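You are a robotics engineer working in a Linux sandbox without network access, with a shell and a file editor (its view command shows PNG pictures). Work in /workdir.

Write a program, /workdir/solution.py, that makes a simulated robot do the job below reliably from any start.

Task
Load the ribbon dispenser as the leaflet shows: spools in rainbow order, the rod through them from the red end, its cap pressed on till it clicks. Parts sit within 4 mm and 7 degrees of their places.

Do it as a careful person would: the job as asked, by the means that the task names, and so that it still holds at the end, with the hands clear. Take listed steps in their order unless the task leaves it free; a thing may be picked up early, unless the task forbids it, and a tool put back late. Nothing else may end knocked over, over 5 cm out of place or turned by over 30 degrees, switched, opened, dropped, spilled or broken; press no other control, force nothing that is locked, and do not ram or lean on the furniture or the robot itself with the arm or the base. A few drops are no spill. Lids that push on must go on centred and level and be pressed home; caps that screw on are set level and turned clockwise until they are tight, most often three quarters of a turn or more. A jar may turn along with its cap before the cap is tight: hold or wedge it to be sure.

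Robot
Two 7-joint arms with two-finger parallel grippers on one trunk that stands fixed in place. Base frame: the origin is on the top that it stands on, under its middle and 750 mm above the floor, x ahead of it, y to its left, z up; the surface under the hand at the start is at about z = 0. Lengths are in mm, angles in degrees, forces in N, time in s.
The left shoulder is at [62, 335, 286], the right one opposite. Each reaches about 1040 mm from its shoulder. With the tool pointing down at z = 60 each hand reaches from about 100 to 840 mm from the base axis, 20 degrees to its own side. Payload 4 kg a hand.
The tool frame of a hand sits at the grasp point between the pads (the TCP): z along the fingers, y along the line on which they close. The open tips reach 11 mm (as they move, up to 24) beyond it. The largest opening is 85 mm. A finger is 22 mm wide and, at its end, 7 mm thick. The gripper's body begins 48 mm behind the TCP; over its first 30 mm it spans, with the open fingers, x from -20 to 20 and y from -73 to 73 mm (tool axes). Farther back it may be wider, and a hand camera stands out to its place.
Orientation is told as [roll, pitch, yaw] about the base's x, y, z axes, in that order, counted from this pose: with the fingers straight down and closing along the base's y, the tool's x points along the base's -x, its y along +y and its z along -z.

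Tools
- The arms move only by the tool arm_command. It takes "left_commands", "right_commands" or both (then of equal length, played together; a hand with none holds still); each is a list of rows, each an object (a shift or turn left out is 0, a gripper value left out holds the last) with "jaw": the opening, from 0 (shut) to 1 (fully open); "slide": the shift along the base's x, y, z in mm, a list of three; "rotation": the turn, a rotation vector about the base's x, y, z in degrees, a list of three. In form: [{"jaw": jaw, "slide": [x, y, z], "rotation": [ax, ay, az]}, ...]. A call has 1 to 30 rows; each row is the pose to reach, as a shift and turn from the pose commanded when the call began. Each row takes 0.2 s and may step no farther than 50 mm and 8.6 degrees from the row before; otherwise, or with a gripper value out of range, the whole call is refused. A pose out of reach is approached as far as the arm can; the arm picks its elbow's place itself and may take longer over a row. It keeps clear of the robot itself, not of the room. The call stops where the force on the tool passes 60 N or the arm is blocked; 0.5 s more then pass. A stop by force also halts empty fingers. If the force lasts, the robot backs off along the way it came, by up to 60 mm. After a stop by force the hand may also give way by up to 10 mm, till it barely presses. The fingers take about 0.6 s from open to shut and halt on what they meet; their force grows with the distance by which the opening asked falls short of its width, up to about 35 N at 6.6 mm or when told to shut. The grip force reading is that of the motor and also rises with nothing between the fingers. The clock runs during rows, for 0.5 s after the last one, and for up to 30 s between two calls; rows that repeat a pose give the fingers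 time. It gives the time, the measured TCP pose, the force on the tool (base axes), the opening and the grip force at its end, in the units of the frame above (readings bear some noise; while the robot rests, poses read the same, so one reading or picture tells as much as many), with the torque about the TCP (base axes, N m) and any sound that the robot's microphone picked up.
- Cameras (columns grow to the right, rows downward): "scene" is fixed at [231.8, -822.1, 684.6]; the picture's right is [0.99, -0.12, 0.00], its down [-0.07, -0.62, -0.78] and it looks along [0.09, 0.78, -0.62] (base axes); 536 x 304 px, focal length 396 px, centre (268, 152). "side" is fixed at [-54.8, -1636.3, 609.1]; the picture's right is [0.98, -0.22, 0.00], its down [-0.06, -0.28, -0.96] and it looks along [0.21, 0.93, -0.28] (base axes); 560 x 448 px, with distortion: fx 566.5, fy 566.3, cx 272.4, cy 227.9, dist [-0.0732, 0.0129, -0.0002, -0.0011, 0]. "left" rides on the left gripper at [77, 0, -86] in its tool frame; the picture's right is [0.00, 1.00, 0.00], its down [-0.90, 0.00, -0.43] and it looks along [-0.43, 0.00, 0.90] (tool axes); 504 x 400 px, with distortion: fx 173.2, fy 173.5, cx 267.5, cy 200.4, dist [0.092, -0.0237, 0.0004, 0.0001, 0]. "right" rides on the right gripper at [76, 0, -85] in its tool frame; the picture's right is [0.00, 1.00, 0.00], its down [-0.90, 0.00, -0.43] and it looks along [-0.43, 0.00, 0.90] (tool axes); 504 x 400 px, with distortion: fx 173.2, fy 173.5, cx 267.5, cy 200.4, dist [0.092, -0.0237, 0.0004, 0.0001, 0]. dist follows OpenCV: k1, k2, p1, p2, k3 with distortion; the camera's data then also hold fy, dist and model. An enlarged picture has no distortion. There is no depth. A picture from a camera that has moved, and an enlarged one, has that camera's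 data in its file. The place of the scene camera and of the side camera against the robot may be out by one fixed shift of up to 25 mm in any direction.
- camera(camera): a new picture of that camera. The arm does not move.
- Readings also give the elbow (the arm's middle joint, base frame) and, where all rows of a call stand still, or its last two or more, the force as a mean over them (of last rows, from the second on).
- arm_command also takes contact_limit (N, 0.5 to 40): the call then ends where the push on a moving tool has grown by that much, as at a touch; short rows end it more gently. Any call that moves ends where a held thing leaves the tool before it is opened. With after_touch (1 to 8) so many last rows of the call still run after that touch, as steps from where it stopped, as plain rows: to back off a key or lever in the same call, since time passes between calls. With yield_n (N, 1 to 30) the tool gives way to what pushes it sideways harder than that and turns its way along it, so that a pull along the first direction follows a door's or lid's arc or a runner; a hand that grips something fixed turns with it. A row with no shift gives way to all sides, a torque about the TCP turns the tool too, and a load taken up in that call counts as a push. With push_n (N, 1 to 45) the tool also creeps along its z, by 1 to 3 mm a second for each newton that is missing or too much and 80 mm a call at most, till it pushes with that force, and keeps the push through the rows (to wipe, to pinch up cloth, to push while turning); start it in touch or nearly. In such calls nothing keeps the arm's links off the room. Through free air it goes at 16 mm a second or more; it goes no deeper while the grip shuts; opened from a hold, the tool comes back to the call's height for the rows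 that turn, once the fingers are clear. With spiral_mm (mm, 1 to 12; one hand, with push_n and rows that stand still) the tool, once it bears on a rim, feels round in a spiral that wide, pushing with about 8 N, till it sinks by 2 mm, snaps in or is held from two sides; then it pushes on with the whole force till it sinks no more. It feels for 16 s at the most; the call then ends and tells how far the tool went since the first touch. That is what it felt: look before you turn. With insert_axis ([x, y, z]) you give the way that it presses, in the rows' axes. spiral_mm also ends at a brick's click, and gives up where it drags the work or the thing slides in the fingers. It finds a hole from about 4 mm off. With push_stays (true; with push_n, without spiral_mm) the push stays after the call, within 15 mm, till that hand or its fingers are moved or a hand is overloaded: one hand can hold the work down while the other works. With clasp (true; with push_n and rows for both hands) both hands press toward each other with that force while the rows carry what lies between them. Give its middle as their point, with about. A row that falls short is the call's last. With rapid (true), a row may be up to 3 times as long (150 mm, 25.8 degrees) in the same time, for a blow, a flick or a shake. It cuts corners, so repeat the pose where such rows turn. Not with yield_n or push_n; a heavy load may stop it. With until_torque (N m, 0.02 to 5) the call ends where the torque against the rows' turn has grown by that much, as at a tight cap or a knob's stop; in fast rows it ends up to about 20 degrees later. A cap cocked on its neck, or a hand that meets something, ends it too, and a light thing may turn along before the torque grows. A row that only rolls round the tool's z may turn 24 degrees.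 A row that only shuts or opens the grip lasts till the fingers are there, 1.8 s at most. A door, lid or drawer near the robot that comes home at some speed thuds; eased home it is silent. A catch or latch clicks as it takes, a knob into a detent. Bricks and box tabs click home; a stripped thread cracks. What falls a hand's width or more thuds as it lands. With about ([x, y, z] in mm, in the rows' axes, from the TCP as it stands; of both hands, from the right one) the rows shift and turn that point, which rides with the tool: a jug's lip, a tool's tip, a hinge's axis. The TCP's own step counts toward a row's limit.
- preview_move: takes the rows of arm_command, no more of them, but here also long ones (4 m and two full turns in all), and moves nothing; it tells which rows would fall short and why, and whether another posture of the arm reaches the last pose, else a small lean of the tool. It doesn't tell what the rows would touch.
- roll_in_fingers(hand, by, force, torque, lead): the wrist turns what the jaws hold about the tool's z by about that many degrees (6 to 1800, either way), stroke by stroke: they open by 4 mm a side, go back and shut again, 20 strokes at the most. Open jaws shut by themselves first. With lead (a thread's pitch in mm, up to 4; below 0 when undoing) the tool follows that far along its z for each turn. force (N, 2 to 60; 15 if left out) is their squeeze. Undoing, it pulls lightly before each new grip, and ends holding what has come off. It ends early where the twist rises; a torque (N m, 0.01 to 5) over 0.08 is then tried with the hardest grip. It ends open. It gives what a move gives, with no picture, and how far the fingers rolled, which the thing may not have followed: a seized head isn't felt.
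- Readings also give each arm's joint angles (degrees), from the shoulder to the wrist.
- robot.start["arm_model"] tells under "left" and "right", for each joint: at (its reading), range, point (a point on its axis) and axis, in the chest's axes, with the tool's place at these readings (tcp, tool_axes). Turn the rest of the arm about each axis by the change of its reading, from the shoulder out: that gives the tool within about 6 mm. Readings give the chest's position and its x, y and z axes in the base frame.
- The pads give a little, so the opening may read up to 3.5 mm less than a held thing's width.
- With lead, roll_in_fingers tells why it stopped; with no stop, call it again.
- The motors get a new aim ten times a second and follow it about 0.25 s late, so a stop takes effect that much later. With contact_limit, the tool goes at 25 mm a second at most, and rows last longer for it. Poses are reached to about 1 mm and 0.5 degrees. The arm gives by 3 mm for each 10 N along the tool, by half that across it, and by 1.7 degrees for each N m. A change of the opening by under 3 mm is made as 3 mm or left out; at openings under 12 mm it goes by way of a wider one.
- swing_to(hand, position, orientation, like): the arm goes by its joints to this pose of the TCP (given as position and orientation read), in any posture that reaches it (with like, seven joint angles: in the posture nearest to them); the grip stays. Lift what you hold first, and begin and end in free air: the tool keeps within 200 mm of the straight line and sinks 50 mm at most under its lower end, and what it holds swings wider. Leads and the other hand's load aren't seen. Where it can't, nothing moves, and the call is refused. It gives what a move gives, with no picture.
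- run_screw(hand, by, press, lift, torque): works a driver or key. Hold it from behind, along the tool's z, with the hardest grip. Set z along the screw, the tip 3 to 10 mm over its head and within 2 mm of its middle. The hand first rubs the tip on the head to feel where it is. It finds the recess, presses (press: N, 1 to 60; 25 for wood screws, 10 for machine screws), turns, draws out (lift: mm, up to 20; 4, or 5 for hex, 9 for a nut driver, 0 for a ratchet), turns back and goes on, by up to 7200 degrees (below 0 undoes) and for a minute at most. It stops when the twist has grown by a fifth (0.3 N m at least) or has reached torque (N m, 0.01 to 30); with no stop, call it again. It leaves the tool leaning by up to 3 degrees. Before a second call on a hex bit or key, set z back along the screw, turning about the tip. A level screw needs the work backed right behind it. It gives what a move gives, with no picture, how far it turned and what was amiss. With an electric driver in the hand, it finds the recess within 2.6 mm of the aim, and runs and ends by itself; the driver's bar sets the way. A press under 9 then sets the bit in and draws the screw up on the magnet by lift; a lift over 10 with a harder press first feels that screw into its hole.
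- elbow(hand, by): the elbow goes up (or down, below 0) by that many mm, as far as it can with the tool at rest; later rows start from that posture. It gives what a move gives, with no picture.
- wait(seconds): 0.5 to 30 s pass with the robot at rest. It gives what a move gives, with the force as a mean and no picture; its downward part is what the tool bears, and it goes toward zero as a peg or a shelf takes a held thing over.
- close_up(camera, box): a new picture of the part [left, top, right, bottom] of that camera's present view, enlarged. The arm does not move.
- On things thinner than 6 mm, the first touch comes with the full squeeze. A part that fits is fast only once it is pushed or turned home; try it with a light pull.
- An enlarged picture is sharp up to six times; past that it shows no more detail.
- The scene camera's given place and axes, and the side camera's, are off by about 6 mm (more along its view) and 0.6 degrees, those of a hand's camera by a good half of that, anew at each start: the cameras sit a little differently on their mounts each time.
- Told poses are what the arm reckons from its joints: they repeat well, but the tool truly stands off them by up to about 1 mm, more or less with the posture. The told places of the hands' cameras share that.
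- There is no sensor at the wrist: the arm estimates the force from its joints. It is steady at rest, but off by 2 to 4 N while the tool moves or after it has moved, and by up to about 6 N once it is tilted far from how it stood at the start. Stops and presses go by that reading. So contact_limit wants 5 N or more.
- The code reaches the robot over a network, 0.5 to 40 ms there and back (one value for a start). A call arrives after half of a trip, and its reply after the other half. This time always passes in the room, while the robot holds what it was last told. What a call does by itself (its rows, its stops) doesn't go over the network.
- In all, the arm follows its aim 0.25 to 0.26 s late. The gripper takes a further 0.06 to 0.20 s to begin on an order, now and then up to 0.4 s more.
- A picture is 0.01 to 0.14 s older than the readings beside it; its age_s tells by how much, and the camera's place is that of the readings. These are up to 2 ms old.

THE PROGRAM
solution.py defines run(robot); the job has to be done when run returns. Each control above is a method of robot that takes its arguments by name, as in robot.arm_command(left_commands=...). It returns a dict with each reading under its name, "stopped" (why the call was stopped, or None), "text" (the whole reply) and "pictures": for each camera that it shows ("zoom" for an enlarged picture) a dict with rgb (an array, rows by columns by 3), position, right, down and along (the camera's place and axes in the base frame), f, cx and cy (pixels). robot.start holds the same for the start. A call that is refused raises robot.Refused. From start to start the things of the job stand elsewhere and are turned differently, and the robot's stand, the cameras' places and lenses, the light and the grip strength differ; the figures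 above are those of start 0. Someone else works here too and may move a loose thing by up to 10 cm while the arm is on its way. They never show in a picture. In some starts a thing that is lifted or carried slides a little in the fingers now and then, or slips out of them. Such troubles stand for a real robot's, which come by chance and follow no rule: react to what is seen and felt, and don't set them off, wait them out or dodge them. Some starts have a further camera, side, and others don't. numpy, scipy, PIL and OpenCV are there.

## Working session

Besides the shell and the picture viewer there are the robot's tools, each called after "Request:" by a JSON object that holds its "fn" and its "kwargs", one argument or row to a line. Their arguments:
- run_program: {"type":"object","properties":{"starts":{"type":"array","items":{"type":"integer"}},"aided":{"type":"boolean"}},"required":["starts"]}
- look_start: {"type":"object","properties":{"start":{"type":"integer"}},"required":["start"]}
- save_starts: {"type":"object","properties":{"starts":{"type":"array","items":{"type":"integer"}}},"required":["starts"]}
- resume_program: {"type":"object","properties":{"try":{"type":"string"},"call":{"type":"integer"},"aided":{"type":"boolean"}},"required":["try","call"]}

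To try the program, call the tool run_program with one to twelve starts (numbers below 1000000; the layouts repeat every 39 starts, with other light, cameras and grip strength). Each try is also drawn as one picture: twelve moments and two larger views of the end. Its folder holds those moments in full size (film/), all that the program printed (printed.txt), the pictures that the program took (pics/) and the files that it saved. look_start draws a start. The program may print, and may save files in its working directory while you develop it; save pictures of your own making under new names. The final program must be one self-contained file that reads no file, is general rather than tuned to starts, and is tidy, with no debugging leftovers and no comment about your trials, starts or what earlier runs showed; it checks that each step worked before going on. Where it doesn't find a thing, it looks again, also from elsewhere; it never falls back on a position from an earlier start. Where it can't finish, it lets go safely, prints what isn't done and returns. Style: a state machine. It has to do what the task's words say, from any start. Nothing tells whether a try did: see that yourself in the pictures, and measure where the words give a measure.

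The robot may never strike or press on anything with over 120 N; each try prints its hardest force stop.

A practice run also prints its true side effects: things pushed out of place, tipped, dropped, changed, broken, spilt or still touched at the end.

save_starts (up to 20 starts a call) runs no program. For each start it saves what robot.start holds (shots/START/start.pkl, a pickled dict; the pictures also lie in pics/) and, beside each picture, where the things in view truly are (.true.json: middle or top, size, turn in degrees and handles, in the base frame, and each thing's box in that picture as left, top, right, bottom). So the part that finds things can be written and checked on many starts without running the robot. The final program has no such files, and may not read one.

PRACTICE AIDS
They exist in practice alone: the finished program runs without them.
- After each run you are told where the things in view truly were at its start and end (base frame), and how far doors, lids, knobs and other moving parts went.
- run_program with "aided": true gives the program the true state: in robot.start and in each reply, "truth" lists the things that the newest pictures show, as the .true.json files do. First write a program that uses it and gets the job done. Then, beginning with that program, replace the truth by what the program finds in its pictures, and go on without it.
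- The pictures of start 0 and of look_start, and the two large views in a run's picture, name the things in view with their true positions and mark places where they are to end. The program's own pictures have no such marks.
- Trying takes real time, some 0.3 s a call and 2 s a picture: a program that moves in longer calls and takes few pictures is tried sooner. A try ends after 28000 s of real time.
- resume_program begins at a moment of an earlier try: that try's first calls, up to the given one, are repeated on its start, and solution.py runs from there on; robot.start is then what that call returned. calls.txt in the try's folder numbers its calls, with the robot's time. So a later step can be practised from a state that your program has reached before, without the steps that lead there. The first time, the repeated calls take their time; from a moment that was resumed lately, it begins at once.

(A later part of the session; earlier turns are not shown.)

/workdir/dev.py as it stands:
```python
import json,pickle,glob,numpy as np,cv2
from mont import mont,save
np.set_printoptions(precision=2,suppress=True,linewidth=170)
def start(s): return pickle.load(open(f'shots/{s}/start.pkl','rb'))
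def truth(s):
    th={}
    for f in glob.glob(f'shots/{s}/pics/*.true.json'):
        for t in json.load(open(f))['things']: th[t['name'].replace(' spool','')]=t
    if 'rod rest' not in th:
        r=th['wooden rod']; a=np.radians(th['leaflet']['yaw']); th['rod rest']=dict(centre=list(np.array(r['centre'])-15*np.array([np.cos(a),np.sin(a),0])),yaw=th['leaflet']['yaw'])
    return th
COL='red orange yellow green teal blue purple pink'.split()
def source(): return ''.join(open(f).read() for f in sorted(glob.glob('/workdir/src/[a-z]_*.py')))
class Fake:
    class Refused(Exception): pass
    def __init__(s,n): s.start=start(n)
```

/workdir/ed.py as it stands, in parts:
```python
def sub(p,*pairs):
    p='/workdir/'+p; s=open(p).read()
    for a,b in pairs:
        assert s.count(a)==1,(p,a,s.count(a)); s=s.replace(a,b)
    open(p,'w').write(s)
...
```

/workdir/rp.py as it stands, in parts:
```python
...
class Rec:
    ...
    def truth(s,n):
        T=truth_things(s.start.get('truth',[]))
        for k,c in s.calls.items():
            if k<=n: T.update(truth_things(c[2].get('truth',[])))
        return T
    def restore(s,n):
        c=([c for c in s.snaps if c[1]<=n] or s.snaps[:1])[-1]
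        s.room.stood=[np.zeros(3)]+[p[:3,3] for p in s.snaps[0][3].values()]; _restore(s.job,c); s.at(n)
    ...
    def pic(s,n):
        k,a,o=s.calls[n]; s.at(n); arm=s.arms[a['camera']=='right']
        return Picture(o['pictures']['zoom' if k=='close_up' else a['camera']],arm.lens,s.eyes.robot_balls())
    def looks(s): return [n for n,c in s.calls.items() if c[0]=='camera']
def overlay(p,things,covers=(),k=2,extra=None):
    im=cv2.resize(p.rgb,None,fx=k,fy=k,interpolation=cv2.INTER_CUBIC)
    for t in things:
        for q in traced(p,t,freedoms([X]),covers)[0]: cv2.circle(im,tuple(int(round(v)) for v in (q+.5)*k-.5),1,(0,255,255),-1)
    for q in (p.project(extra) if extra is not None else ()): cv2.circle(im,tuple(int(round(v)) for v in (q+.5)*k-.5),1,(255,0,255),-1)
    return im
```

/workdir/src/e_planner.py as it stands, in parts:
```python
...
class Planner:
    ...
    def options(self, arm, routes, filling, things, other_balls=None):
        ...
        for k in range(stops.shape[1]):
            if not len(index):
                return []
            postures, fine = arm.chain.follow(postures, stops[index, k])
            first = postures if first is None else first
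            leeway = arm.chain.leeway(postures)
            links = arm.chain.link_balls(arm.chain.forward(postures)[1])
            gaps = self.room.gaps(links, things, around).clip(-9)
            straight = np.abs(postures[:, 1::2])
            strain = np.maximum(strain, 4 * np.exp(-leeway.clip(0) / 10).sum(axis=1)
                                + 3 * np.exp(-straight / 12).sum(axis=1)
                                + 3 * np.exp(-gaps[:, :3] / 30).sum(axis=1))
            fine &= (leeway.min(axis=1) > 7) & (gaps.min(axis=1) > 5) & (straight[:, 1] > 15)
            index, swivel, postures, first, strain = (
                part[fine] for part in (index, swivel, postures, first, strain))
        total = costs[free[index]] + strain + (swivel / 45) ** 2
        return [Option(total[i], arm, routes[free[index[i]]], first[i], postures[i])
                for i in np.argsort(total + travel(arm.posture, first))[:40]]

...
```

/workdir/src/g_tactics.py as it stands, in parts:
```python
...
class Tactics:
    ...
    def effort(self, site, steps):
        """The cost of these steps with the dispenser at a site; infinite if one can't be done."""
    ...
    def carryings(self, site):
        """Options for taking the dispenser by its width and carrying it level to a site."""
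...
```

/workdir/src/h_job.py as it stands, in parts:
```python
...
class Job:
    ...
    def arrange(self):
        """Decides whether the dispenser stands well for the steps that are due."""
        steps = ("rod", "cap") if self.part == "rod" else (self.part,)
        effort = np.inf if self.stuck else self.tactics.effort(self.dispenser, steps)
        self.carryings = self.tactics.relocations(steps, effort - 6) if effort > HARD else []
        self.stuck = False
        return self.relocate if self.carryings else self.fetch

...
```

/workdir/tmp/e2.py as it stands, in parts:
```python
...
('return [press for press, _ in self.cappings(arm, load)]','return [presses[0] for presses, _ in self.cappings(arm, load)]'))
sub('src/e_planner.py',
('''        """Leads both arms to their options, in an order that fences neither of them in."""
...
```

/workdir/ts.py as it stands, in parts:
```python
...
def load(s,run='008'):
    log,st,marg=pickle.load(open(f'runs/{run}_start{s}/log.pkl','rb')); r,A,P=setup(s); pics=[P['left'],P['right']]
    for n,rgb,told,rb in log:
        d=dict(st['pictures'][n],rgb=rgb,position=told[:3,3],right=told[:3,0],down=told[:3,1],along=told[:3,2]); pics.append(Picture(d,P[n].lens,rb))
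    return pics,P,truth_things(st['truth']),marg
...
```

Request:
{"fn": "run_program", "kwargs": {
  "starts": [204,207,276,282,284,285,288,293,300,306,307,311],
  "aided": true
}}

```text
start 204: the program ran to its end; ended at 569 s after 343 calls; force stops 0; side effects: none; picture: runs/027_start204/film.png
truly, at the start (base frame, mm): ribbon dispenser middle [169.0, -33.0, 29.0], turned -131.0 degrees; red spool middle [280.0, -191.0, 11.0], turned 178.0 degrees; orange spool middle [259.0, 202.0, 11.0], turned 110.0 degrees; yellow spool middle [226.0, -275.0, 11.0], turned 152.0 degrees; green spool middle [443.0, 263.0, 11.0], turned 172.0 degrees; teal spool middle [324.0, 305.0, 11.0], turned -6.0 degrees; blue spool middle [532.0, -276.0, 11.0], turned 87.0 degrees; purple spool middle [308.0, 89.0, 11.0], turned 180.0 degrees; pink spool middle [445.0, -309.0, 11.0], turned -22.0 degrees; wooden rod middle [431.0, -70.0, 28.0], turned -164.0 degrees; end cap middle [392.0, -270.0, 13.0], turned -128.0 degrees; rod rest middle [426.0, -56.0, 15.0], turned -74.0 degrees; leaflet middle [621.0, -17.0, 133.0], turned -74.0 degrees
truly, at the end (base frame, mm): ribbon dispenser middle [169.0, -33.0, 29.0], turned -132.0 degrees; red spool middle [233.0, 39.0, 39.0], turned 138.0 degrees; orange spool middle [215.0, 18.0, 39.0], turned -42.0 degrees; yellow spool middle [196.0, -3.0, 39.0], turned 138.0 degrees; green spool middle [178.0, -23.0, 39.0], turned -42.0 degrees; teal spool middle [160.0, -44.0, 39.0], turned -42.0 degrees; blue spool middle [142.0, -64.0, 39.0], turned -42.0 degrees; purple spool middle [124.0, -85.0, 39.0], turned 138.0 degrees; pink spool middle [105.0, -106.0, 39.0], turned 138.0 degrees; wooden rod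 middle [173.0, -29.0, 39.0], turned -42.0 degrees; end cap middle [80.0, -134.0, 39.0], turned -42.0 degrees; rod rest middle [426.0, -56.0, 15.0], turned -75.0 degrees; flameless candle middle [501.0, -709.0, 32.0], turned -79.0 degrees; candle cup middle [403.0, -729.0, 9.0], turned -79.0 degrees; corner post middle [456.0, -820.0, 80.0], turned 11.0 degrees; corner post middle [397.0, -831.0, 80.0], turned -79.0 degrees
Done: the spools are in rainbow order, the rod is through them and its cap is on.
t=570 calls=339 wall=632
peak MB 304 (-1, -1) (-1, -1) (-1, -1)

start 207: the program ran to its end; ended at 842 s after 349 calls; force stops 0; side effects: none; picture: runs/027_start207/film.png
truly, at the start (base frame, mm): ribbon dispenser middle [134.0, -177.0, 29.0], turned 160.0 degrees; red spool middle [311.0, -251.0, 11.0], turned -19.0 degrees; orange spool middle [326.0, 138.0, 11.0], turned 59.0 degrees; yellow spool middle [459.0, -368.0, 11.0], turned -98.0 degrees; green spool middle [122.0, 55.0, 11.0], turned -46.0 degrees; teal spool middle [281.0, -25.0, 11.0], turned -47.0 degrees; blue spool middle [175.0, -377.0, 11.0], turned 129.0 degrees; purple spool middle [309.0, 278.0, 11.0], turned 57.0 degrees; pink spool middle [548.0, -418.0, 11.0], turned -67.0 degrees; wooden rod middle [444.0, -119.0, 28.0], turned -169.0 degrees; end cap middle [343.0, -311.0, 13.0], turned 45.0 degrees; rod rest middle [440.0, -104.0, 15.0], turned -79.0 degrees; leaflet middle [638.0, -81.0, 133.0], turned -79.0 degrees; flameless candle middle [501.0, -780.0, 32.0], turned -79.0 degrees; candle cup middle [403.0, -799.0, 9.0], turned -79.0 degrees; corner post middle [456.0, -891.0, 80.0], turned 11.0 degrees
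truly, at the end (base frame, mm): ribbon dispenser middle [151.0, -99.0, 29.0], turned -141.0 degrees; red spool middle [226.0, -39.0, 39.0], turned -51.0 degrees; orange spool middle [204.0, -56.0, 39.0], turned 129.0 degrees; yellow spool middle [183.0, -73.0, 39.0], turned 129.0 degrees; green spool middle [162.0, -90.0, 39.0], turned -51.0 degrees; teal spool middle [141.0, -107.0, 39.0], turned -51.0 degrees; blue spool middle [119.0, -124.0, 39.0], turned -51.0 degrees; purple spool middle [98.0, -142.0, 39.0], turned -51.0 degrees; pink spool middle [76.0, -159.0, 39.0], turned -51.0 degrees; wooden rod middle [155.0, -95.0, 39.0], turned 129.0 degrees; end cap middle [46.0, -182.0, 39.0], turned 129.0 degrees; burner cap middle [287.0, 686.0, 185.0], turned -79.0 degrees
seat (teal): stopped (left hand): the held thing left the tool; the commanded pose is now the measured one
brace (cap): stopped (left hand): the held thing left the tool; the commanded pose is now the measured one
brace (cap): the arms are in each other's way
brace (cap): the arms are in each other's way
brace (cap): the arms are in each other's way
Done: the spools are in rainbow order, the rod is through them and its cap is on.
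t=842 calls=346 wall=1089
peak MB 387 (-1, -1) (-1, -1) (-1, -1)

start 276: the program ran to its end; ended at 575 s after 288 calls; force stops 0; side effects: none; picture: runs/027_start276/film.png
truly, at the start (base frame, mm): ribbon dispenser middle [174.0, -89.0, 29.0], turned 43.0 degrees; red spool middle [366.0, -397.0, 11.0], turned -150.0 degrees; orange spool middle [314.0, 333.0, 11.0], turned -124.0 degrees; yellow spool middle [322.0, -250.0, 11.0], turned -83.0 degrees; green spool middle [218.0, 141.0, 11.0], turned 27.0 degrees; teal spool middle [323.0, 186.0, 11.0], turned -114.0 degrees; blue spool middle [485.0, -355.0, 11.0], turned 117.0 degrees; purple spool middle [415.0, 348.0, 11.0], turned 81.0 degrees; pink spool middle [336.0, -72.0, 11.0], turned 82.0 degrees; wooden rod middle [444.0, 23.0, 28.0], turned -169.0 degrees; end cap middle [431.0, -241.0, 13.0], turned -131.0 degrees; leaflet middle [638.0, 61.0, 133.0], turned -79.0 degrees; rod rest middle [440.0, 37.0, 15.0], turned -79.0 degrees
truly, at the end (base frame, mm): ribbon dispenser middle [329.0, -100.0, 29.0], turned 105.0 degrees; red spool middle [354.0, -193.0, 39.0], turned 15.0 degrees; orange spool middle [347.0, -166.0, 39.0], turned -165.0 degrees; yellow spool middle [340.0, -139.0, 39.0], turned 15.0 degrees; green spool middle [333.0, -113.0, 39.0], turned 15.0 degrees; teal spool middle [326.0, -86.0, 39.0], turned -165.0 degrees; blue spool middle [318.0, -59.0, 39.0], turned -165.0 degrees; purple spool middle [311.0, -33.0, 39.0], turned -165.0 degrees; pink spool middle [304.0, -6.0, 39.0], turned 15.0 degrees; wooden rod middle [331.0, -105.0, 39.0], turned -165.0 degrees; end cap middle [295.0, 30.0, 39.0], turned -165.0 degrees; rod rest middle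 [440.0, 37.0, 15.0], turned -79.0 degrees; flameless candle middle [501.0, -639.0, 32.0], turned -79.0 degrees; leaflet middle [638.0, 61.0, 133.0], turned -79.0 degrees; corner post middle [456.0, -749.0, 80.0], turned 11.0 degrees; candle cup middle [402.0, -658.0, 9.0], turned -79.0 degrees
Done: the spools are in rainbow order, the rod is through them and its cap is on.
t=575 calls=286 wall=644
peak MB 370 (-1, -1) (-1, -1) (-1, -1)

start 282: the program ran to its end; ended at 516 s after 292 calls; force stops 0; side effects: none; picture: runs/027_start282/film.png
truly, at the start (base frame, mm): ribbon dispenser middle [169.0, -33.0, 29.0], turned -131.0 degrees; red spool middle [280.0, -191.0, 11.0], turned 178.0 degrees; orange spool middle [259.0, 202.0, 11.0], turned 110.0 degrees; yellow spool middle [226.0, -275.0, 11.0], turned 152.0 degrees; green spool middle [443.0, 263.0, 11.0], turned 172.0 degrees; teal spool middle [324.0, 305.0, 11.0], turned -6.0 degrees; blue spool middle [532.0, -276.0, 11.0], turned 87.0 degrees; purple spool middle [308.0, 89.0, 11.0], turned 180.0 degrees; pink spool middle [445.0, -309.0, 11.0], turned -22.0 degrees; wooden rod middle [431.0, -70.0, 28.0], turned -164.0 degrees; end cap middle [392.0, -270.0, 13.0], turned -128.0 degrees; leaflet middle [621.0, -17.0, 133.0], turned -74.0 degrees; rod rest middle [426.0, -56.0, 15.0], turned -74.0 degrees
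truly, at the end (base frame, mm): ribbon dispenser middle [170.0, -33.0, 29.0], turned -131.0 degrees; red spool middle [233.0, 40.0, 39.0], turned 139.0 degrees; orange spool middle [215.0, 19.0, 39.0], turned -41.0 degrees; yellow spool middle [197.0, -2.0, 39.0], turned 139.0 degrees; green spool middle [179.0, -22.0, 39.0], turned -41.0 degrees; teal spool middle [161.0, -43.0, 39.0], turned -41.0 degrees; blue spool middle [143.0, -64.0, 40.0], turned -41.0 degrees; purple spool middle [125.0, -85.0, 39.0], turned 139.0 degrees; pink spool middle [106.0, -106.0, 40.0], turned 139.0 degrees; wooden rod middle [174.0, -29.0, 39.0], turned -41.0 degrees; end cap middle [82.0, -134.0, 39.0], turned -41.0 degrees; rod rest middle [426.0, -56.0, 15.0], turned -74.0 degrees; flameless candle middle [501.0, -709.0, 32.0], turned -79.0 degrees; candle cup middle [403.0, -729.0, 9.0], turned -79.0 degrees; corner post middle [456.0, -820.0, 80.0], turned 11.0 degrees; corner post middle [397.0, -831.0, 80.0], turned -79.0 degrees
seat (blue): stopped (left hand): the held thing left the tool; the commanded pose is now the measured one
Done: the spools are in rainbow order, the rod is through them and its cap is on.
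t=516 calls=285 wall=565
peak MB 352 (-1, -1) (-1, -1) (-1, -1)

start 284: the program ran to its end; ended at 518 s after 271 calls; force stops 0; side effects: none; picture: runs/027_start284/film.png
truly, at the start (base frame, mm): ribbon dispenser middle [228.0, -99.0, 29.0], turned 126.0 degrees; red spool middle [406.0, -212.0, 11.0], turned 127.0 degrees; orange spool middle [267.0, 194.0, 11.0], turned 149.0 degrees; yellow spool middle [321.0, -346.0, 11.0], turned 34.0 degrees; green spool middle [319.0, 278.0, 11.0], turned 90.0 degrees; teal spool middle [390.0, 163.0, 11.0], turned -36.0 degrees; blue spool middle [166.0, -255.0, 11.0], turned 14.0 degrees; purple spool middle [92.0, 85.0, 11.0], turned -147.0 degrees; pink spool middle [479.0, -401.0, 11.0], turned -48.0 degrees; wooden rod middle [444.0, -48.0, 28.0], turned -169.0 degrees; end cap middle [584.0, -298.0, 13.0], turned 16.0 degrees; leaflet middle [638.0, -10.0, 133.0], turned -79.0 degrees; flameless candle middle [501.0, -709.0, 32.0], turned -79.0 degrees; rod rest middle [440.0, -33.0, 15.0], turned -79.0 degrees; candle cup middle [403.0, -729.0, 9.0], turned -79.0 degrees; corner post middle [456.0, -820.0, 80.0], turned 11.0 degrees
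truly, at the end (base frame, mm): ribbon dispenser middle [327.0, -101.0, 29.0], turned 97.0 degrees; red spool middle [338.0, -196.0, 40.0], turned -173.0 degrees; orange spool middle [335.0, -169.0, 39.0], turned -173.0 degrees; yellow spool middle [332.0, -142.0, 39.0], turned -173.0 degrees; green spool middle [329.0, -115.0, 40.0], turned 7.0 degrees; teal spool middle [325.0, -86.0, 39.0], turned 7.0 degrees; blue spool middle [322.0, -59.0, 40.0], turned 7.0 degrees; purple spool middle [319.0, -32.0, 40.0], turned -173.0 degrees; pink spool middle [316.0, -4.0, 40.0], turned 7.0 degrees; wooden rod middle [328.0, -106.0, 39.0], turned -173.0 degrees; end cap middle [312.0, 32.0, 39.0], turned -173.0 degrees; rod rest middle [440.0, -33.0, 15.0], turned -79.0 degrees; leaflet middle [638.0, -10.0, 133.0], turned -79.0 degrees; burner cap middle [287.0, 757.0, 185.0], turned -79.0 degrees; burner grate middle [170.0, 734.0, 185.0], turned -79.0 degrees
Done: the spools are in rainbow order, the rod is through them and its cap is on.
t=518 calls=270 wall=602
peak MB 352 (-1, -1) (-1, -1) (-1, -1)

start 285: the program ran to its end; ended at 855 s after 327 calls; force stops 0; side effects: none; picture: runs/027_start285/film.png
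truly, at the start (base frame, mm): ribbon dispenser middle [134.0, -177.0, 29.0], turned 160.0 degrees; red spool middle [311.0, -251.0, 11.0], turned -19.0 degrees; orange spool middle [326.0, 138.0, 11.0], turned 59.0 degrees; yellow spool middle [459.0, -368.0, 11.0], turned -98.0 degrees; green spool middle [122.0, 55.0, 11.0], turned -46.0 degrees; teal spool middle [281.0, -25.0, 11.0], turned -47.0 degrees; blue spool middle [175.0, -377.0, 11.0], turned 129.0 degrees; purple spool middle [309.0, 278.0, 11.0], turned 57.0 degrees; pink spool middle [548.0, -418.0, 11.0], turned -67.0 degrees; wooden rod middle [444.0, -119.0, 28.0], turned -169.0 degrees; end cap middle [343.0, -311.0, 13.0], turned 45.0 degrees; rod rest middle [440.0, -104.0, 15.0], turned -79.0 degrees; leaflet middle [638.0, -81.0, 133.0], turned -79.0 degrees
truly, at the end (base frame, mm): ribbon dispenser middle [151.0, -99.0, 29.0], turned -142.0 degrees; red spool middle [226.0, -40.0, 39.0], turned -52.0 degrees; orange spool middle [204.0, -57.0, 39.0], turned 128.0 degrees; yellow spool middle [182.0, -74.0, 39.0], turned 128.0 degrees; green spool middle [162.0, -91.0, 40.0], turned -52.0 degrees; teal spool middle [140.0, -108.0, 39.0], turned 128.0 degrees; blue spool middle [119.0, -125.0, 39.0], turned -52.0 degrees; purple spool middle [97.0, -142.0, 39.0], turned -52.0 degrees; pink spool middle [75.0, -159.0, 39.0], turned -52.0 degrees; wooden rod middle [155.0, -96.0, 39.0], turned 128.0 degrees; end cap middle [45.0, -182.0, 39.0], turned 128.0 degrees; rod rest middle [440.0, -104.0, 15.0], turned -79.0 degrees; candle cup middle [403.0, -799.0, 9.0], turned -79.0 degrees
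brace (cap): the arms are in each other's way
brace (cap): the arms are in each other's way
brace (cap): the arms are in each other's way
brace (cap): the arms are in each other's way
Done: the spools are in rainbow order, the rod is through them and its cap is on.
t=855 calls=324 wall=1154
peak MB 387 (-1, -1) (-1, -1) (-1, -1)

start 288: the program ran to its end; ended at 568 s after 307 calls; force stops 0; side effects: none; picture: runs/027_start288/film.png
truly, at the start (base frame, mm): ribbon dispenser middle [126.0, -142.0, 29.0], turned -66.0 degrees; red spool middle [460.0, -415.0, 11.0], turned 56.0 degrees; orange spool middle [381.0, 187.0, 11.0], turned -167.0 degrees; yellow spool middle [358.0, -400.0, 11.0], turned -44.0 degrees; green spool middle [197.0, 41.0, 11.0], turned 176.0 degrees; teal spool middle [367.0, 65.0, 11.0], turned -51.0 degrees; blue spool middle [367.0, -242.0, 11.0], turned -41.0 degrees; purple spool middle [86.0, 171.0, 11.0], turned 178.0 degrees; pink spool middle [589.0, -441.0, 11.0], turned -58.0 degrees; wooden rod middle [444.0, -119.0, 28.0], turned -169.0 degrees; end cap middle [204.0, -319.0, 13.0], turned 73.0 degrees; leaflet middle [638.0, -81.0, 133.0], turned -79.0 degrees; flameless candle middle [501.0, -780.0, 32.0], turned -79.0 degrees; candle cup middle [403.0, -799.0, 9.0], turned -79.0 degrees; rod rest middle [440.0, -104.0, 15.0], turned -79.0 degrees; corner post middle [456.0, -891.0, 80.0], turned 11.0 degrees
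truly, at the end (base frame, mm): ribbon dispenser middle [144.0, -95.0, 29.0], turned -138.0 degrees; red spool middle [215.0, -30.0, 39.0], turned -48.0 degrees; orange spool middle [195.0, -49.0, 39.0], turned -48.0 degrees; yellow spool middle [174.0, -67.0, 39.0], turned -48.0 degrees; green spool middle [154.0, -86.0, 39.0], turned 132.0 degrees; teal spool middle [134.0, -104.0, 39.0], turned -48.0 degrees; blue spool middle [113.0, -123.0, 39.0], turned -48.0 degrees; purple spool middle [93.0, -142.0, 39.0], turned 132.0 degrees; pink spool middle [73.0, -160.0, 39.0], turned -48.0 degrees; wooden rod middle [148.0, -91.0, 39.0], turned 133.0 degrees; end cap middle [45.0, -185.0, 39.0], turned 133.0 degrees; rod rest middle [440.0, -104.0, 15.0], turned -79.0 degrees; flameless candle middle [501.0, -780.0, 32.0], turned -79.0 degrees
Done: the spools are in rainbow order, the rod is through them and its cap is on.
t=568 calls=300 wall=645
peak MB 371 (-1, -1) (-1, -1) (-1, -1)

start 293: the program ran to its end; ended at 540 s after 298 calls; force stops 0; side effects: none; picture: runs/027_start293/film.png
truly, at the start (base frame, mm): ribbon dispenser middle [501.0, 105.0, 29.0], turned -167.0 degrees; red spool middle [181.0, -107.0, 11.0], turned -163.0 degrees; orange spool middle [897.0, 27.0, 11.0], turned 23.0 degrees; yellow spool middle [88.0, 92.0, 11.0], turned 126.0 degrees; green spool middle [662.0, 200.0, 11.0], turned 129.0 degrees; teal spool middle [609.0, 364.0, 11.0], turned -145.0 degrees; blue spool middle [119.0, 254.0, 11.0], turned -115.0 degrees; purple spool middle [796.0, 189.0, 11.0], turned 8.0 degrees; pink spool middle [383.0, 221.0, 11.0], turned -133.0 degrees; wooden rod middle [528.0, -8.0, 28.0], turned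 104.0 degrees; end cap middle [216.0, 233.0, 13.0], turned -26.0 degrees; leaflet middle [574.0, -201.0, 133.0], turned -167.0 degrees; rod rest middle [542.0, -4.0, 15.0], turned -167.0 degrees
truly, at the end (base frame, mm): ribbon dispenser middle [450.0, 152.0, 29.0], turned -121.0 degrees; red spool middle [499.0, 236.0, 39.0], turned -31.0 degrees; orange spool middle [484.0, 211.0, 39.0], turned -31.0 degrees; yellow spool middle [471.0, 188.0, 39.0], turned 149.0 degrees; green spool middle [457.0, 164.0, 39.0], turned 149.0 degrees; teal spool middle [443.0, 141.0, 39.0], turned 149.0 degrees; blue spool middle [429.0, 117.0, 39.0], turned -31.0 degrees; purple spool middle [415.0, 94.0, 39.0], turned -31.0 degrees; pink spool middle [400.0, 69.0, 39.0], turned -31.0 degrees; wooden rod middle [453.0, 157.0, 39.0], turned 149.0 degrees; end cap middle [382.0, 37.0, 39.0], turned 149.0 degrees; rod rest middle [542.0, -4.0, 15.0], turned -167.0 degrees; leaflet middle [574.0, -201.0, 133.0], turned -167.0 degrees
Done: the spools are in rainbow order, the rod is through them and its cap is on.
t=540 calls=294 wall=572
peak MB 320 (-1, -1) (-1, -1) (-1, -1)

start 300: the program ran to its end; ended at 450 s after 261 calls; force stops 0; side effects: none; picture: runs/027_start300/film.png
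truly, at the start (base frame, mm): ribbon dispenser middle [539.0, 115.0, 29.0], turned -166.0 degrees; red spool middle [621.0, 275.0, 11.0], turned 45.0 degrees; orange spool middle [735.0, 102.0, 11.0], turned -123.0 degrees; yellow spool middle [210.0, 266.0, 11.0], turned -131.0 degrees; green spool middle [798.0, 15.0, 11.0], turned 46.0 degrees; teal spool middle [855.0, 178.0, 11.0], turned -61.0 degrees; blue spool middle [292.0, 188.0, 11.0], turned -30.0 degrees; purple spool middle [745.0, 253.0, 11.0], turned 170.0 degrees; pink spool middle [351.0, 10.0, 11.0], turned 177.0 degrees; wooden rod middle [566.0, 3.0, 28.0], turned 104.0 degrees; end cap middle [222.0, 45.0, 13.0], turned -155.0 degrees; leaflet middle [613.0, -190.0, 133.0], turned -166.0 degrees; rod rest middle [580.0, 7.0, 15.0], turned -166.0 degrees
truly, at the end (base frame, mm): ribbon dispenser middle [452.0, 150.0, 29.0], turned -122.0 degrees; red spool middle [503.0, 232.0, 39.0], turned -32.0 degrees; orange spool middle [488.0, 209.0, 39.0], turned 148.0 degrees; yellow spool middle [474.0, 185.0, 39.0], turned -32.0 degrees; green spool middle [459.0, 162.0, 39.0], turned -32.0 degrees; teal spool middle [445.0, 139.0, 39.0], turned 148.0 degrees; blue spool middle [430.0, 115.0, 39.0], turned -32.0 degrees; purple spool middle [416.0, 92.0, 39.0], turned 148.0 degrees; pink spool middle [401.0, 68.0, 39.0], turned 148.0 degrees; wooden rod middle [455.0, 155.0, 39.0], turned 148.0 degrees; end cap middle [382.0, 36.0, 39.0], turned -32.0 degrees; rod rest middle [580.0, 7.0, 15.0], turned -167.0 degrees; leaflet middle [613.0, -190.0, 133.0], turned -166.0 degrees
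Done: the spools are in rainbow order, the rod is through them and its cap is on.
t=450 calls=259 wall=493
peak MB 302 (-1, -1) (-1, -1) (-1, -1)

start 306: the program ran to its end; ended at 478 s after 272 calls; force stops 0; side effects: none; picture: runs/027_start306/film.png
truly, at the start (base frame, mm): ribbon dispenser middle [504.0, 105.0, 29.0], turned -166.0 degrees; red spool middle [102.0, 120.0, 11.0], turned -152.0 degrees; orange spool middle [735.0, 372.0, 11.0], turned 10.0 degrees; yellow spool middle [127.0, -43.0, 11.0], turned 139.0 degrees; green spool middle [613.0, 286.0, 11.0], turned -154.0 degrees; teal spool middle [710.0, 100.0, 11.0], turned -157.0 degrees; blue spool middle [203.0, 324.0, 11.0], turned 60.0 degrees; purple spool middle [799.0, 148.0, 11.0], turned 137.0 degrees; pink spool middle [278.0, 109.0, 11.0], turned 137.0 degrees; wooden rod middle [531.0, -8.0, 28.0], turned 104.0 degrees; end cap middle [303.0, 41.0, 13.0], turned 132.0 degrees; rod rest middle [546.0, -4.0, 15.0], turned -166.0 degrees; leaflet middle [579.0, -200.0, 133.0], turned -166.0 degrees
truly, at the end (base frame, mm): ribbon dispenser middle [451.0, 151.0, 29.0], turned -126.0 degrees; red spool middle [507.0, 228.0, 39.0], turned -36.0 degrees; orange spool middle [491.0, 206.0, 39.0], turned -36.0 degrees; yellow spool middle [475.0, 183.0, 39.0], turned 144.0 degrees; green spool middle [459.0, 161.0, 39.0], turned 144.0 degrees; teal spool middle [443.0, 140.0, 40.0], turned 144.0 degrees; blue spool middle [426.0, 117.0, 40.0], turned 144.0 degrees; purple spool middle [410.0, 94.0, 39.0], turned -36.0 degrees; pink spool middle [394.0, 72.0, 39.0], turned -36.0 degrees; wooden rod middle [455.0, 154.0, 39.0], turned 144.0 degrees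; end cap middle [373.0, 41.0, 39.0], turned -36.0 degrees; rod rest middle [546.0, -4.0, 15.0], turned -166.0 degrees; leaflet middle [579.0, -200.0, 133.0], turned -166.0 degrees
Done: the spools are in rainbow order, the rod is through them and its cap is on.
t=478 calls=267 wall=546
peak MB 315 (-1, -1) (-1, -1) (-1, -1)

start 307: the program ran to its end; ended at 518 s after 287 calls; force stops 0; side effects: none; picture: runs/027_start307/film.png
truly, at the start (base frame, mm): ribbon dispenser middle [187.0, -188.0, 29.0], turned -135.0 degrees; red spool middle [408.0, -327.0, 11.0], turned -5.0 degrees; orange spool middle [199.0, -23.0, 11.0], turned 79.0 degrees; yellow spool middle [507.0, -406.0, 11.0], turned 127.0 degrees; green spool middle [340.0, 174.0, 11.0], turned 64.0 degrees; teal spool middle [313.0, 311.0, 11.0], turned -38.0 degrees; blue spool middle [225.0, -285.0, 11.0], turned -107.0 degrees; purple spool middle [218.0, 182.0, 11.0], turned 56.0 degrees; pink spool middle [315.0, -224.0, 11.0], turned 139.0 degrees; wooden rod middle [432.0, -93.0, 28.0], turned -171.0 degrees; end cap middle [209.0, -391.0, 13.0], turned -28.0 degrees; leaflet middle [627.0, -60.0, 133.0], turned -81.0 degrees; rod rest middle [429.0, -78.0, 15.0], turned -81.0 degrees; flameless candle middle [500.0, -710.0, 32.0], turned -79.0 degrees; candle cup middle [402.0, -729.0, 9.0], turned -79.0 degrees; corner post middle [456.0, -820.0, 80.0], turned 11.0 degrees
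truly, at the end (base frame, mm): ribbon dispenser middle [275.0, -126.0, 29.0], turned -89.0 degrees; red spool middle [273.0, -30.0, 39.0], turned 1.0 degrees; orange spool middle [274.0, -58.0, 39.0], turned 1.0 degrees; yellow spool middle [274.0, -84.0, 39.0], turned 1.0 degrees; green spool middle [275.0, -113.0, 39.0], turned 1.0 degrees; teal spool middle [276.0, -139.0, 40.0], turned -179.0 degrees; blue spool middle [276.0, -167.0, 39.0], turned -179.0 degrees; purple spool middle [277.0, -195.0, 39.0], turned 1.0 degrees; pink spool middle [277.0, -222.0, 40.0], turned -179.0 degrees; wooden rod middle [275.0, -121.0, 39.0], turned -179.0 degrees; end cap middle [278.0, -260.0, 39.0], turned 1.0 degrees; rod rest middle [429.0, -78.0, 15.0], turned -81.0 degrees; leaflet middle [627.0, -60.0, 133.0], turned -81.0 degrees; flameless candle middle [500.0, -710.0, 32.0], turned -79.0 degrees; candle cup middle [402.0, -729.0, 9.0], turned -79.0 degrees; corner post middle [456.0, -820.0, 80.0], turned 11.0 degrees
Done: the spools are in rainbow order, the rod is through them and its cap is on.
t=518 calls=285 wall=603
peak MB 325 (-1, -1) (-1, -1) (-1, -1)

start 311: the program ran to its end; ended at 519 s after 269 calls; force stops 0; side effects: none; picture: runs/027_start311/film.png
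truly, at the start (base frame, mm): ribbon dispenser middle [454.0, 310.0, 29.0], turned 36.0 degrees; red spool middle [393.0, 125.0, 11.0], turned 23.0 degrees; orange spool middle [877.0, 185.0, 11.0], turned -15.0 degrees; yellow spool middle [237.0, 239.0, 11.0], turned -22.0 degrees; green spool middle [728.0, 229.0, 11.0], turned 66.0 degrees; teal spool middle [654.0, 102.0, 11.0], turned 52.0 degrees; blue spool middle [322.0, 26.0, 11.0], turned -132.0 degrees; purple spool middle [774.0, -6.0, 11.0], turned -154.0 degrees; pink spool middle [183.0, 148.0, 11.0], turned -93.0 degrees; wooden rod middle [522.0, -15.0, 28.0], turned 105.0 degrees; end cap middle [223.0, -79.0, 13.0], turned -164.0 degrees; rod rest middle [537.0, -10.0, 15.0], turned -165.0 degrees; leaflet middle [574.0, -206.0, 133.0], turned -165.0 degrees
truly, at the end (base frame, mm): ribbon dispenser middle [502.0, 249.0, 29.0], turned 67.0 degrees; red spool middle [464.0, 161.0, 39.0], turned -23.0 degrees; orange spool middle [475.0, 187.0, 39.0], turned -23.0 degrees; yellow spool middle [486.0, 212.0, 40.0], turned -23.0 degrees; green spool middle [497.0, 237.0, 39.0], turned 157.0 degrees; teal spool middle [508.0, 262.0, 39.0], turned 157.0 degrees; blue spool middle [518.0, 287.0, 39.0], turned 157.0 degrees; purple spool middle [529.0, 312.0, 39.0], turned -23.0 degrees; pink spool middle [540.0, 337.0, 39.0], turned -23.0 degrees; wooden rod middle [499.0, 245.0, 39.0], turned -23.0 degrees; end cap middle [555.0, 373.0, 39.0], turned -23.0 degrees; rod rest middle [537.0, -11.0, 15.0], turned -165.0 degrees
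Done: the spools are in rainbow order, the rod is through them and its cap is on.
t=519 calls=267 wall=611
peak MB 307 (-1, -1) (-1, -1) (-1, -1)
```

```bash
cd /workdir; grep -n -B1 -A2 "^MAST\|^EASY\|^HARD" src/*.py; grep -n -A6 "^def crossing" src/g_tactics.py; cat > tmp/e3.py <<'E'
from ed import *
sub('src/e_planner.py',
('''            straight = np.abs(postures[:, 1::2])
''','''            straight = np.abs(postures[:, 1::2])
            behind_mast = ((links[..., 0] < 0) & (np.abs(links[..., 1]) < 40)).any(axis=1)
'''),
('''                                + 3 * np.exp(-straight / 12).sum(axis=1)
''','''                                + 3 * np.exp(-straight / 12).sum(axis=1) + 30 * behind_mast
'''))
E
./py tmp/e3.py; cat > tmp/ar.py <<'E'
from rp import *
for run in sys.argv[1:]:
    R=Rec(run); n=[c[1] for c in R.snaps if c[7]['state']=='arrange' and c[2]=='rod'][0]
    R.restore(n); J=R.job; J.part='rod'; t=time.time()
    e=J.tactics.effort(J.dispenser,('rod','cap')); s=J.arrange()
    print(run,'%.1f'%e,s.__name__,'%.0fs'%(time.time()-t),J.carryings and ((J.carryings[0].route.poses[-2]@J.carryings[0].route.load.pose)[:2,[3,0]].T.round(1).tolist(),round(J.carryings[0].cost)))
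E
export OMP_NUM_THREADS=1 OPENBLAS_NUM_THREADS=1; ./py tmp/ar.py 027_start207 027_start285 027_start204 027_start288;  N=12 W=120 ./lg 027_start204 027_start288
```

```text
src/d_arms.py-4-FULL_GAP, FINGER_HALF, LINK_RADIUS = 85.0, 11.0, 52.0
src/d_arms.py:5:MAST = np.vstack([balls(lattice((0,), (0,), (20, 60, 100)), 48),
src/d_arms.py-6-                  balls(lattice((-90, -45, 0, 15), (0,), (130,)), 42),
src/d_arms.py-7-                  balls(135 * Z + np.outer(range(40, 760, 40), (-0.255, 0, 0.967)), 28),
--
src/g_tactics.py-6-HOVER, HIGHEST_RISE = 65.0, 13.0
src/g_tactics.py:7:EASY, HARD = 7.0, 24.0  # costs; past the latter, a part or the dispenser is better moved first
src/g_tactics.py-8-ROD_TRAVEL = ROD_TIP - KNOB_HALF + 20  # from just before the first hole to its home
src/g_tactics.py-9-ROD_STAGES = (240, 210, 175, 140, 110, 80, 55, 32, 10, -1.5)
108:def crossing(arm, pose):
109-    """The cost of working so far over on the other arm's side, where it fences that arm in."""
110-    own, other = (np.linalg.norm(pose[:2, 3] - side.chain.shoulder[:2])
111-                  for side in (arm, arm.other))
112-    return max(own - other - 100, 0) / 20
113-
114-
027_start207 27.3 relocate 6s ([[150.0, -100.0], [-0.8, -0.6]], 30)
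027_start285 28.0 relocate 18s ([[150.0, -100.0], [-0.8, -0.6]], 31)
027_start204 15.7 fetch 3s []
027_start288 inf relocate 10s ([[150.0, -100.0], [-0.8, -0.6]], 31)
== 027_start204
  26.1 #13 STATE find_label red
  30.2 #17 STATE find_label red
 338.3 #179    ! arm_command stopped in row 3 (left hand): the force on the tool changed by as much [] [array([ 1.2, -0.
 345.4 #185   ! RIDES HIGH pink
 355.7 #190   LOSE dispenser [('blue', 0.71, 49), ('purple', 0.78, 62), ('pink', 0.37, 83)]
 355.7 #190 STATE search pink
 362.0 #195   LOSE dispenser [('dispenser', 0.3, 672), ('pink', 0.55, 78), ('pink', 0.38, 86)]
 362.0 #195 STATE search pink
 368.4 #200   LOSE dispenser [('dispenser', 0.29, 676), ('pink', 0.53, 80), ('pink', 0.38, 89)]
 368.4 #200 STATE search pink
 375.0 #205   LOSE dispenser [('dispenser', 0.3, 674), ('pink', 0.52, 79), ('pink', 0.37, 87)]
 375.0 #205 STATE search pink
== 027_start288
  34.1 #13 STATE find_label red
  37.3 #15 STATE find_label red
 373.6 #195 STATE relocate rod
 544.3 #285    ! arm_command  ['heard: snap'] [array([1.2, 7.6, 2.2]), array([-11.2, -11. ,   1. ])]
 567.7 #300 STATE finish None
 567.7 #300 END wall 645 [array([-0.4,  4.7,  5.8, -0.1, -0.2,  0. ]), array([-2.5,  0.3,  3.9,  0.1, -0.1, -0. ])]
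```

```bash
cd /workdir; awk '$2 ~ /^#/ {n=substr($2,2)+0; if (n>=172 && n<=262) print}' runs/027_start204/log.txt | grep -v "home?" | cut -c1-150 | head -75; cat > tmp/v2.py <<'E'
from rp import *
R=Rec('027_start204'); ims=[]
for n in [n for n in R.looks() if 176<=n<=196][:6]:
    R.restore(n); p=R.pic(n); print(n,end=' ')
    ims.append(overlay(p,[R.truth(n)['dispenser']][:0],k=1))
ims+=[ims[0]*0]*(6-len(ims))
cv2.imwrite("tmp/v.png",np.vstack([np.hstack(ims[:3]),np.hstack(ims[3:])])[...,::-1])
E
./py tmp/v2.py
```

```text
 324.6 #172   grip 50.2
 325.9 #173 STATE seat pink
 325.9 #173 REFUSED swing_to it found no way there; nothing moved
 334.1 #176   reach left 9.1 [116.2 -96.  116.4] [-3.3 -3.8 -8.7] dq 1
 334.1 #177   look dis:1.8 | lost [] votes 1.8 leaf
 334.1 #177   refer ('dispenser', 0.84, 132) [-1.  -1.8 -1.4]
 334.1 #177   hold [('pink', 0.78, 115), ('pink', 0.77, 115)] [-1.9  0.5  1.3] 0.7
 338.3 #179    ! arm_command stopped in row 3 (left hand): the force on the tool changed by as much [] [array([ 1.2, -0.4,  1.5]), array([ 2.3, -0.3, 
 338.3 #179   glide off [-0.9  0.4  2.5] [-0.  -0.1 -0.1]
 341.4 #183   look dis:1.5 | lost [] votes 1.8 leaf
 341.4 #183   refer ('dispenser', 0.73, 119) [-1.2 -0.9 -1.1]
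 341.4 #183 STATE inspect rod
 345.4 #184   reach left -6.9 [186.6 -40.5 174.8] [-3.6  2.1 -9.1] dq 2
 345.4 #185   look dis:1.0 | lost [] votes 2.2 leaf
 345.4 #185   refer ('dispenser', 0.71, 328) [ 0.   0.1 -0.1]
 345.4 #185   ! RIDES HIGH pink
 345.4 #185 STATE fetch pink
 354.6 #188   reach right 16.4 [115.2 -95.9 127.3] [-3.3 -3.8 -8.6] dq 3
 355.7 #190   look  | lost [] votes 2.2 leaf
 355.7 #190   LOSE dispenser [('blue', 0.71, 49), ('purple', 0.78, 62), ('pink', 0.37, 83)]
 355.7 #190 STATE search pink
 358.1 #191   reach right 1.1 [256.2 -30.8 216.6] [-4.4 -0.  -9. ] dq 1
 358.1 #192   look pin:8.6 | lost [] votes 0.4 leaf
 358.1 #192 STATE fetch pink
 361.1 #193   reach right 22.9 [ 106.9 -100.9  132.6] [-3.3 -3.8 -8.7] dq 1
 362.0 #195   look  | lost [] votes 0.4 leaf
 362.0 #195   LOSE dispenser [('dispenser', 0.3, 672), ('pink', 0.55, 78), ('pink', 0.38, 86)]
 362.0 #195 STATE search pink
 364.5 #196   reach right 1.1 [256.4 -30.8 217.1] [-4.4 -0.  -9. ] dq 0
 364.5 #197   look pin:9.0 | lost [] votes 0.4 leaf
 364.5 #197 STATE fetch pink
 367.4 #198   reach right 23.0 [ 107.3 -101.5  132.1] [-3.3 -3.8 -8.7] dq 2
 368.4 #200   look  | lost [] votes 0.4 leaf
 368.4 #200   LOSE dispenser [('dispenser', 0.29, 676), ('pink', 0.53, 80), ('pink', 0.38, 89)]
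 368.4 #200 STATE search pink
 370.9 #201   reach right 1.1 [255.8 -30.9 216.7] [-4.5 -0.  -8.9] dq 1
 370.9 #202   look pin:9.3 | lost [] votes 0.4 leaf
 370.9 #202 STATE fetch pink
 374.1 #203   reach right 23.2 [ 106.7 -101.1  132.3] [-3.3 -3.8 -8.7] dq 2
 375.0 #205   look  | lost [] votes 0.4 leaf
 375.0 #205   LOSE dispenser [('dispenser', 0.3, 674), ('pink', 0.52, 79), ('pink', 0.37, 87)]
 375.0 #205 STATE search pink
 377.4 #206   reach right 1.1 [256.4 -30.8 216.3] [-4.5 -0.  -8.9] dq 1
 377.4 #207   look pin:9.3 | lost [] votes 0.4 leaf
 377.4 #207 STATE fetch pink
 380.5 #208   reach right 23.1 [ 106.8 -101.3  132.3] [-3.2 -3.8 -8.7] dq 1
 381.4 #210   look  | lost [] votes 0.4 leaf
 381.4 #210   LOSE dispenser [('dispenser', 0.29, 671), ('pink', 0.54, 79), ('pink', 0.33, 88)]
 381.4 #210 STATE search pink
 383.9 #211   reach right 1.1 [256.  -30.5 217. ] [-4.5  0.  -8.9] dq 0
 383.9 #212   look pin:4.2 | lost [] votes 0.4 leaf
 383.9 #212 STATE fetch pink
 387.3 #213   reach right 17.9 [112.9 -96.7 127. ] [-3.3 -3.8 -8.7] dq 2
 388.2 #215   look  | lost [] votes 0.4 leaf
 388.2 #215   LOSE dispenser [('dispenser', 0.28, 673), ('pink', 0.63, 65), ('pink', 0.41, 83)]
 388.2 #215 STATE search pink
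 390.6 #216   reach right 1.1 [256.2 -30.4 216.9] [-4.5  0.  -8.9] dq 0
 390.6 #217   look pin:8.6 | lost [] votes 0.4 leaf
 390.6 #217 STATE fetch pink
 393.6 #218   reach right 22.9 [ 106.8 -101.   132. ] [-3.3 -3.8 -8.7] dq 2
 394.5 #220   look  | lost [] votes 0.4 leaf
 394.5 #220   LOSE dispenser [('dispenser', 0.29, 673), ('pink', 0.56, 79), ('pink', 0.39, 87)]
 394.5 #220 STATE search pink
 397.1 #221   reach right 1.1 [255.9 -30.5 216.4] [-4.5 -0.  -8.9] dq 0
 397.1 #222   look pin:8.7 | lost [] votes 0.4 leaf
 397.1 #222 STATE fetch pink
 400.1 #223   reach right 23.0 [ 106.9 -100.9  132.2] [-3.2 -3.8 -8.7] dq 2
 401.1 #225   look  | lost [] votes 0.4 leaf
 401.1 #225   LOSE dispenser [('dispenser', 0.28, 672), ('pink', 0.55, 80), ('pink', 0.34, 90)]
 401.1 #225 STATE search pink
 403.5 #226   reach right 1.1 [255.8 -30.4 216.6] [-4.4 -0.  -9. ] dq 0
 403.5 #227   look pin:8.3 | lost [] votes 0.4 leaf
 403.5 #227 STATE fetch pink
 406.5 #228   reach right 22.8 [ 107.3 -101.1  132.2] [-3.3 -3.8 -8.7] dq 1
 407.4 #230   look  | lost [] votes 0.4 leaf
177 183 185 190 192 195 
```

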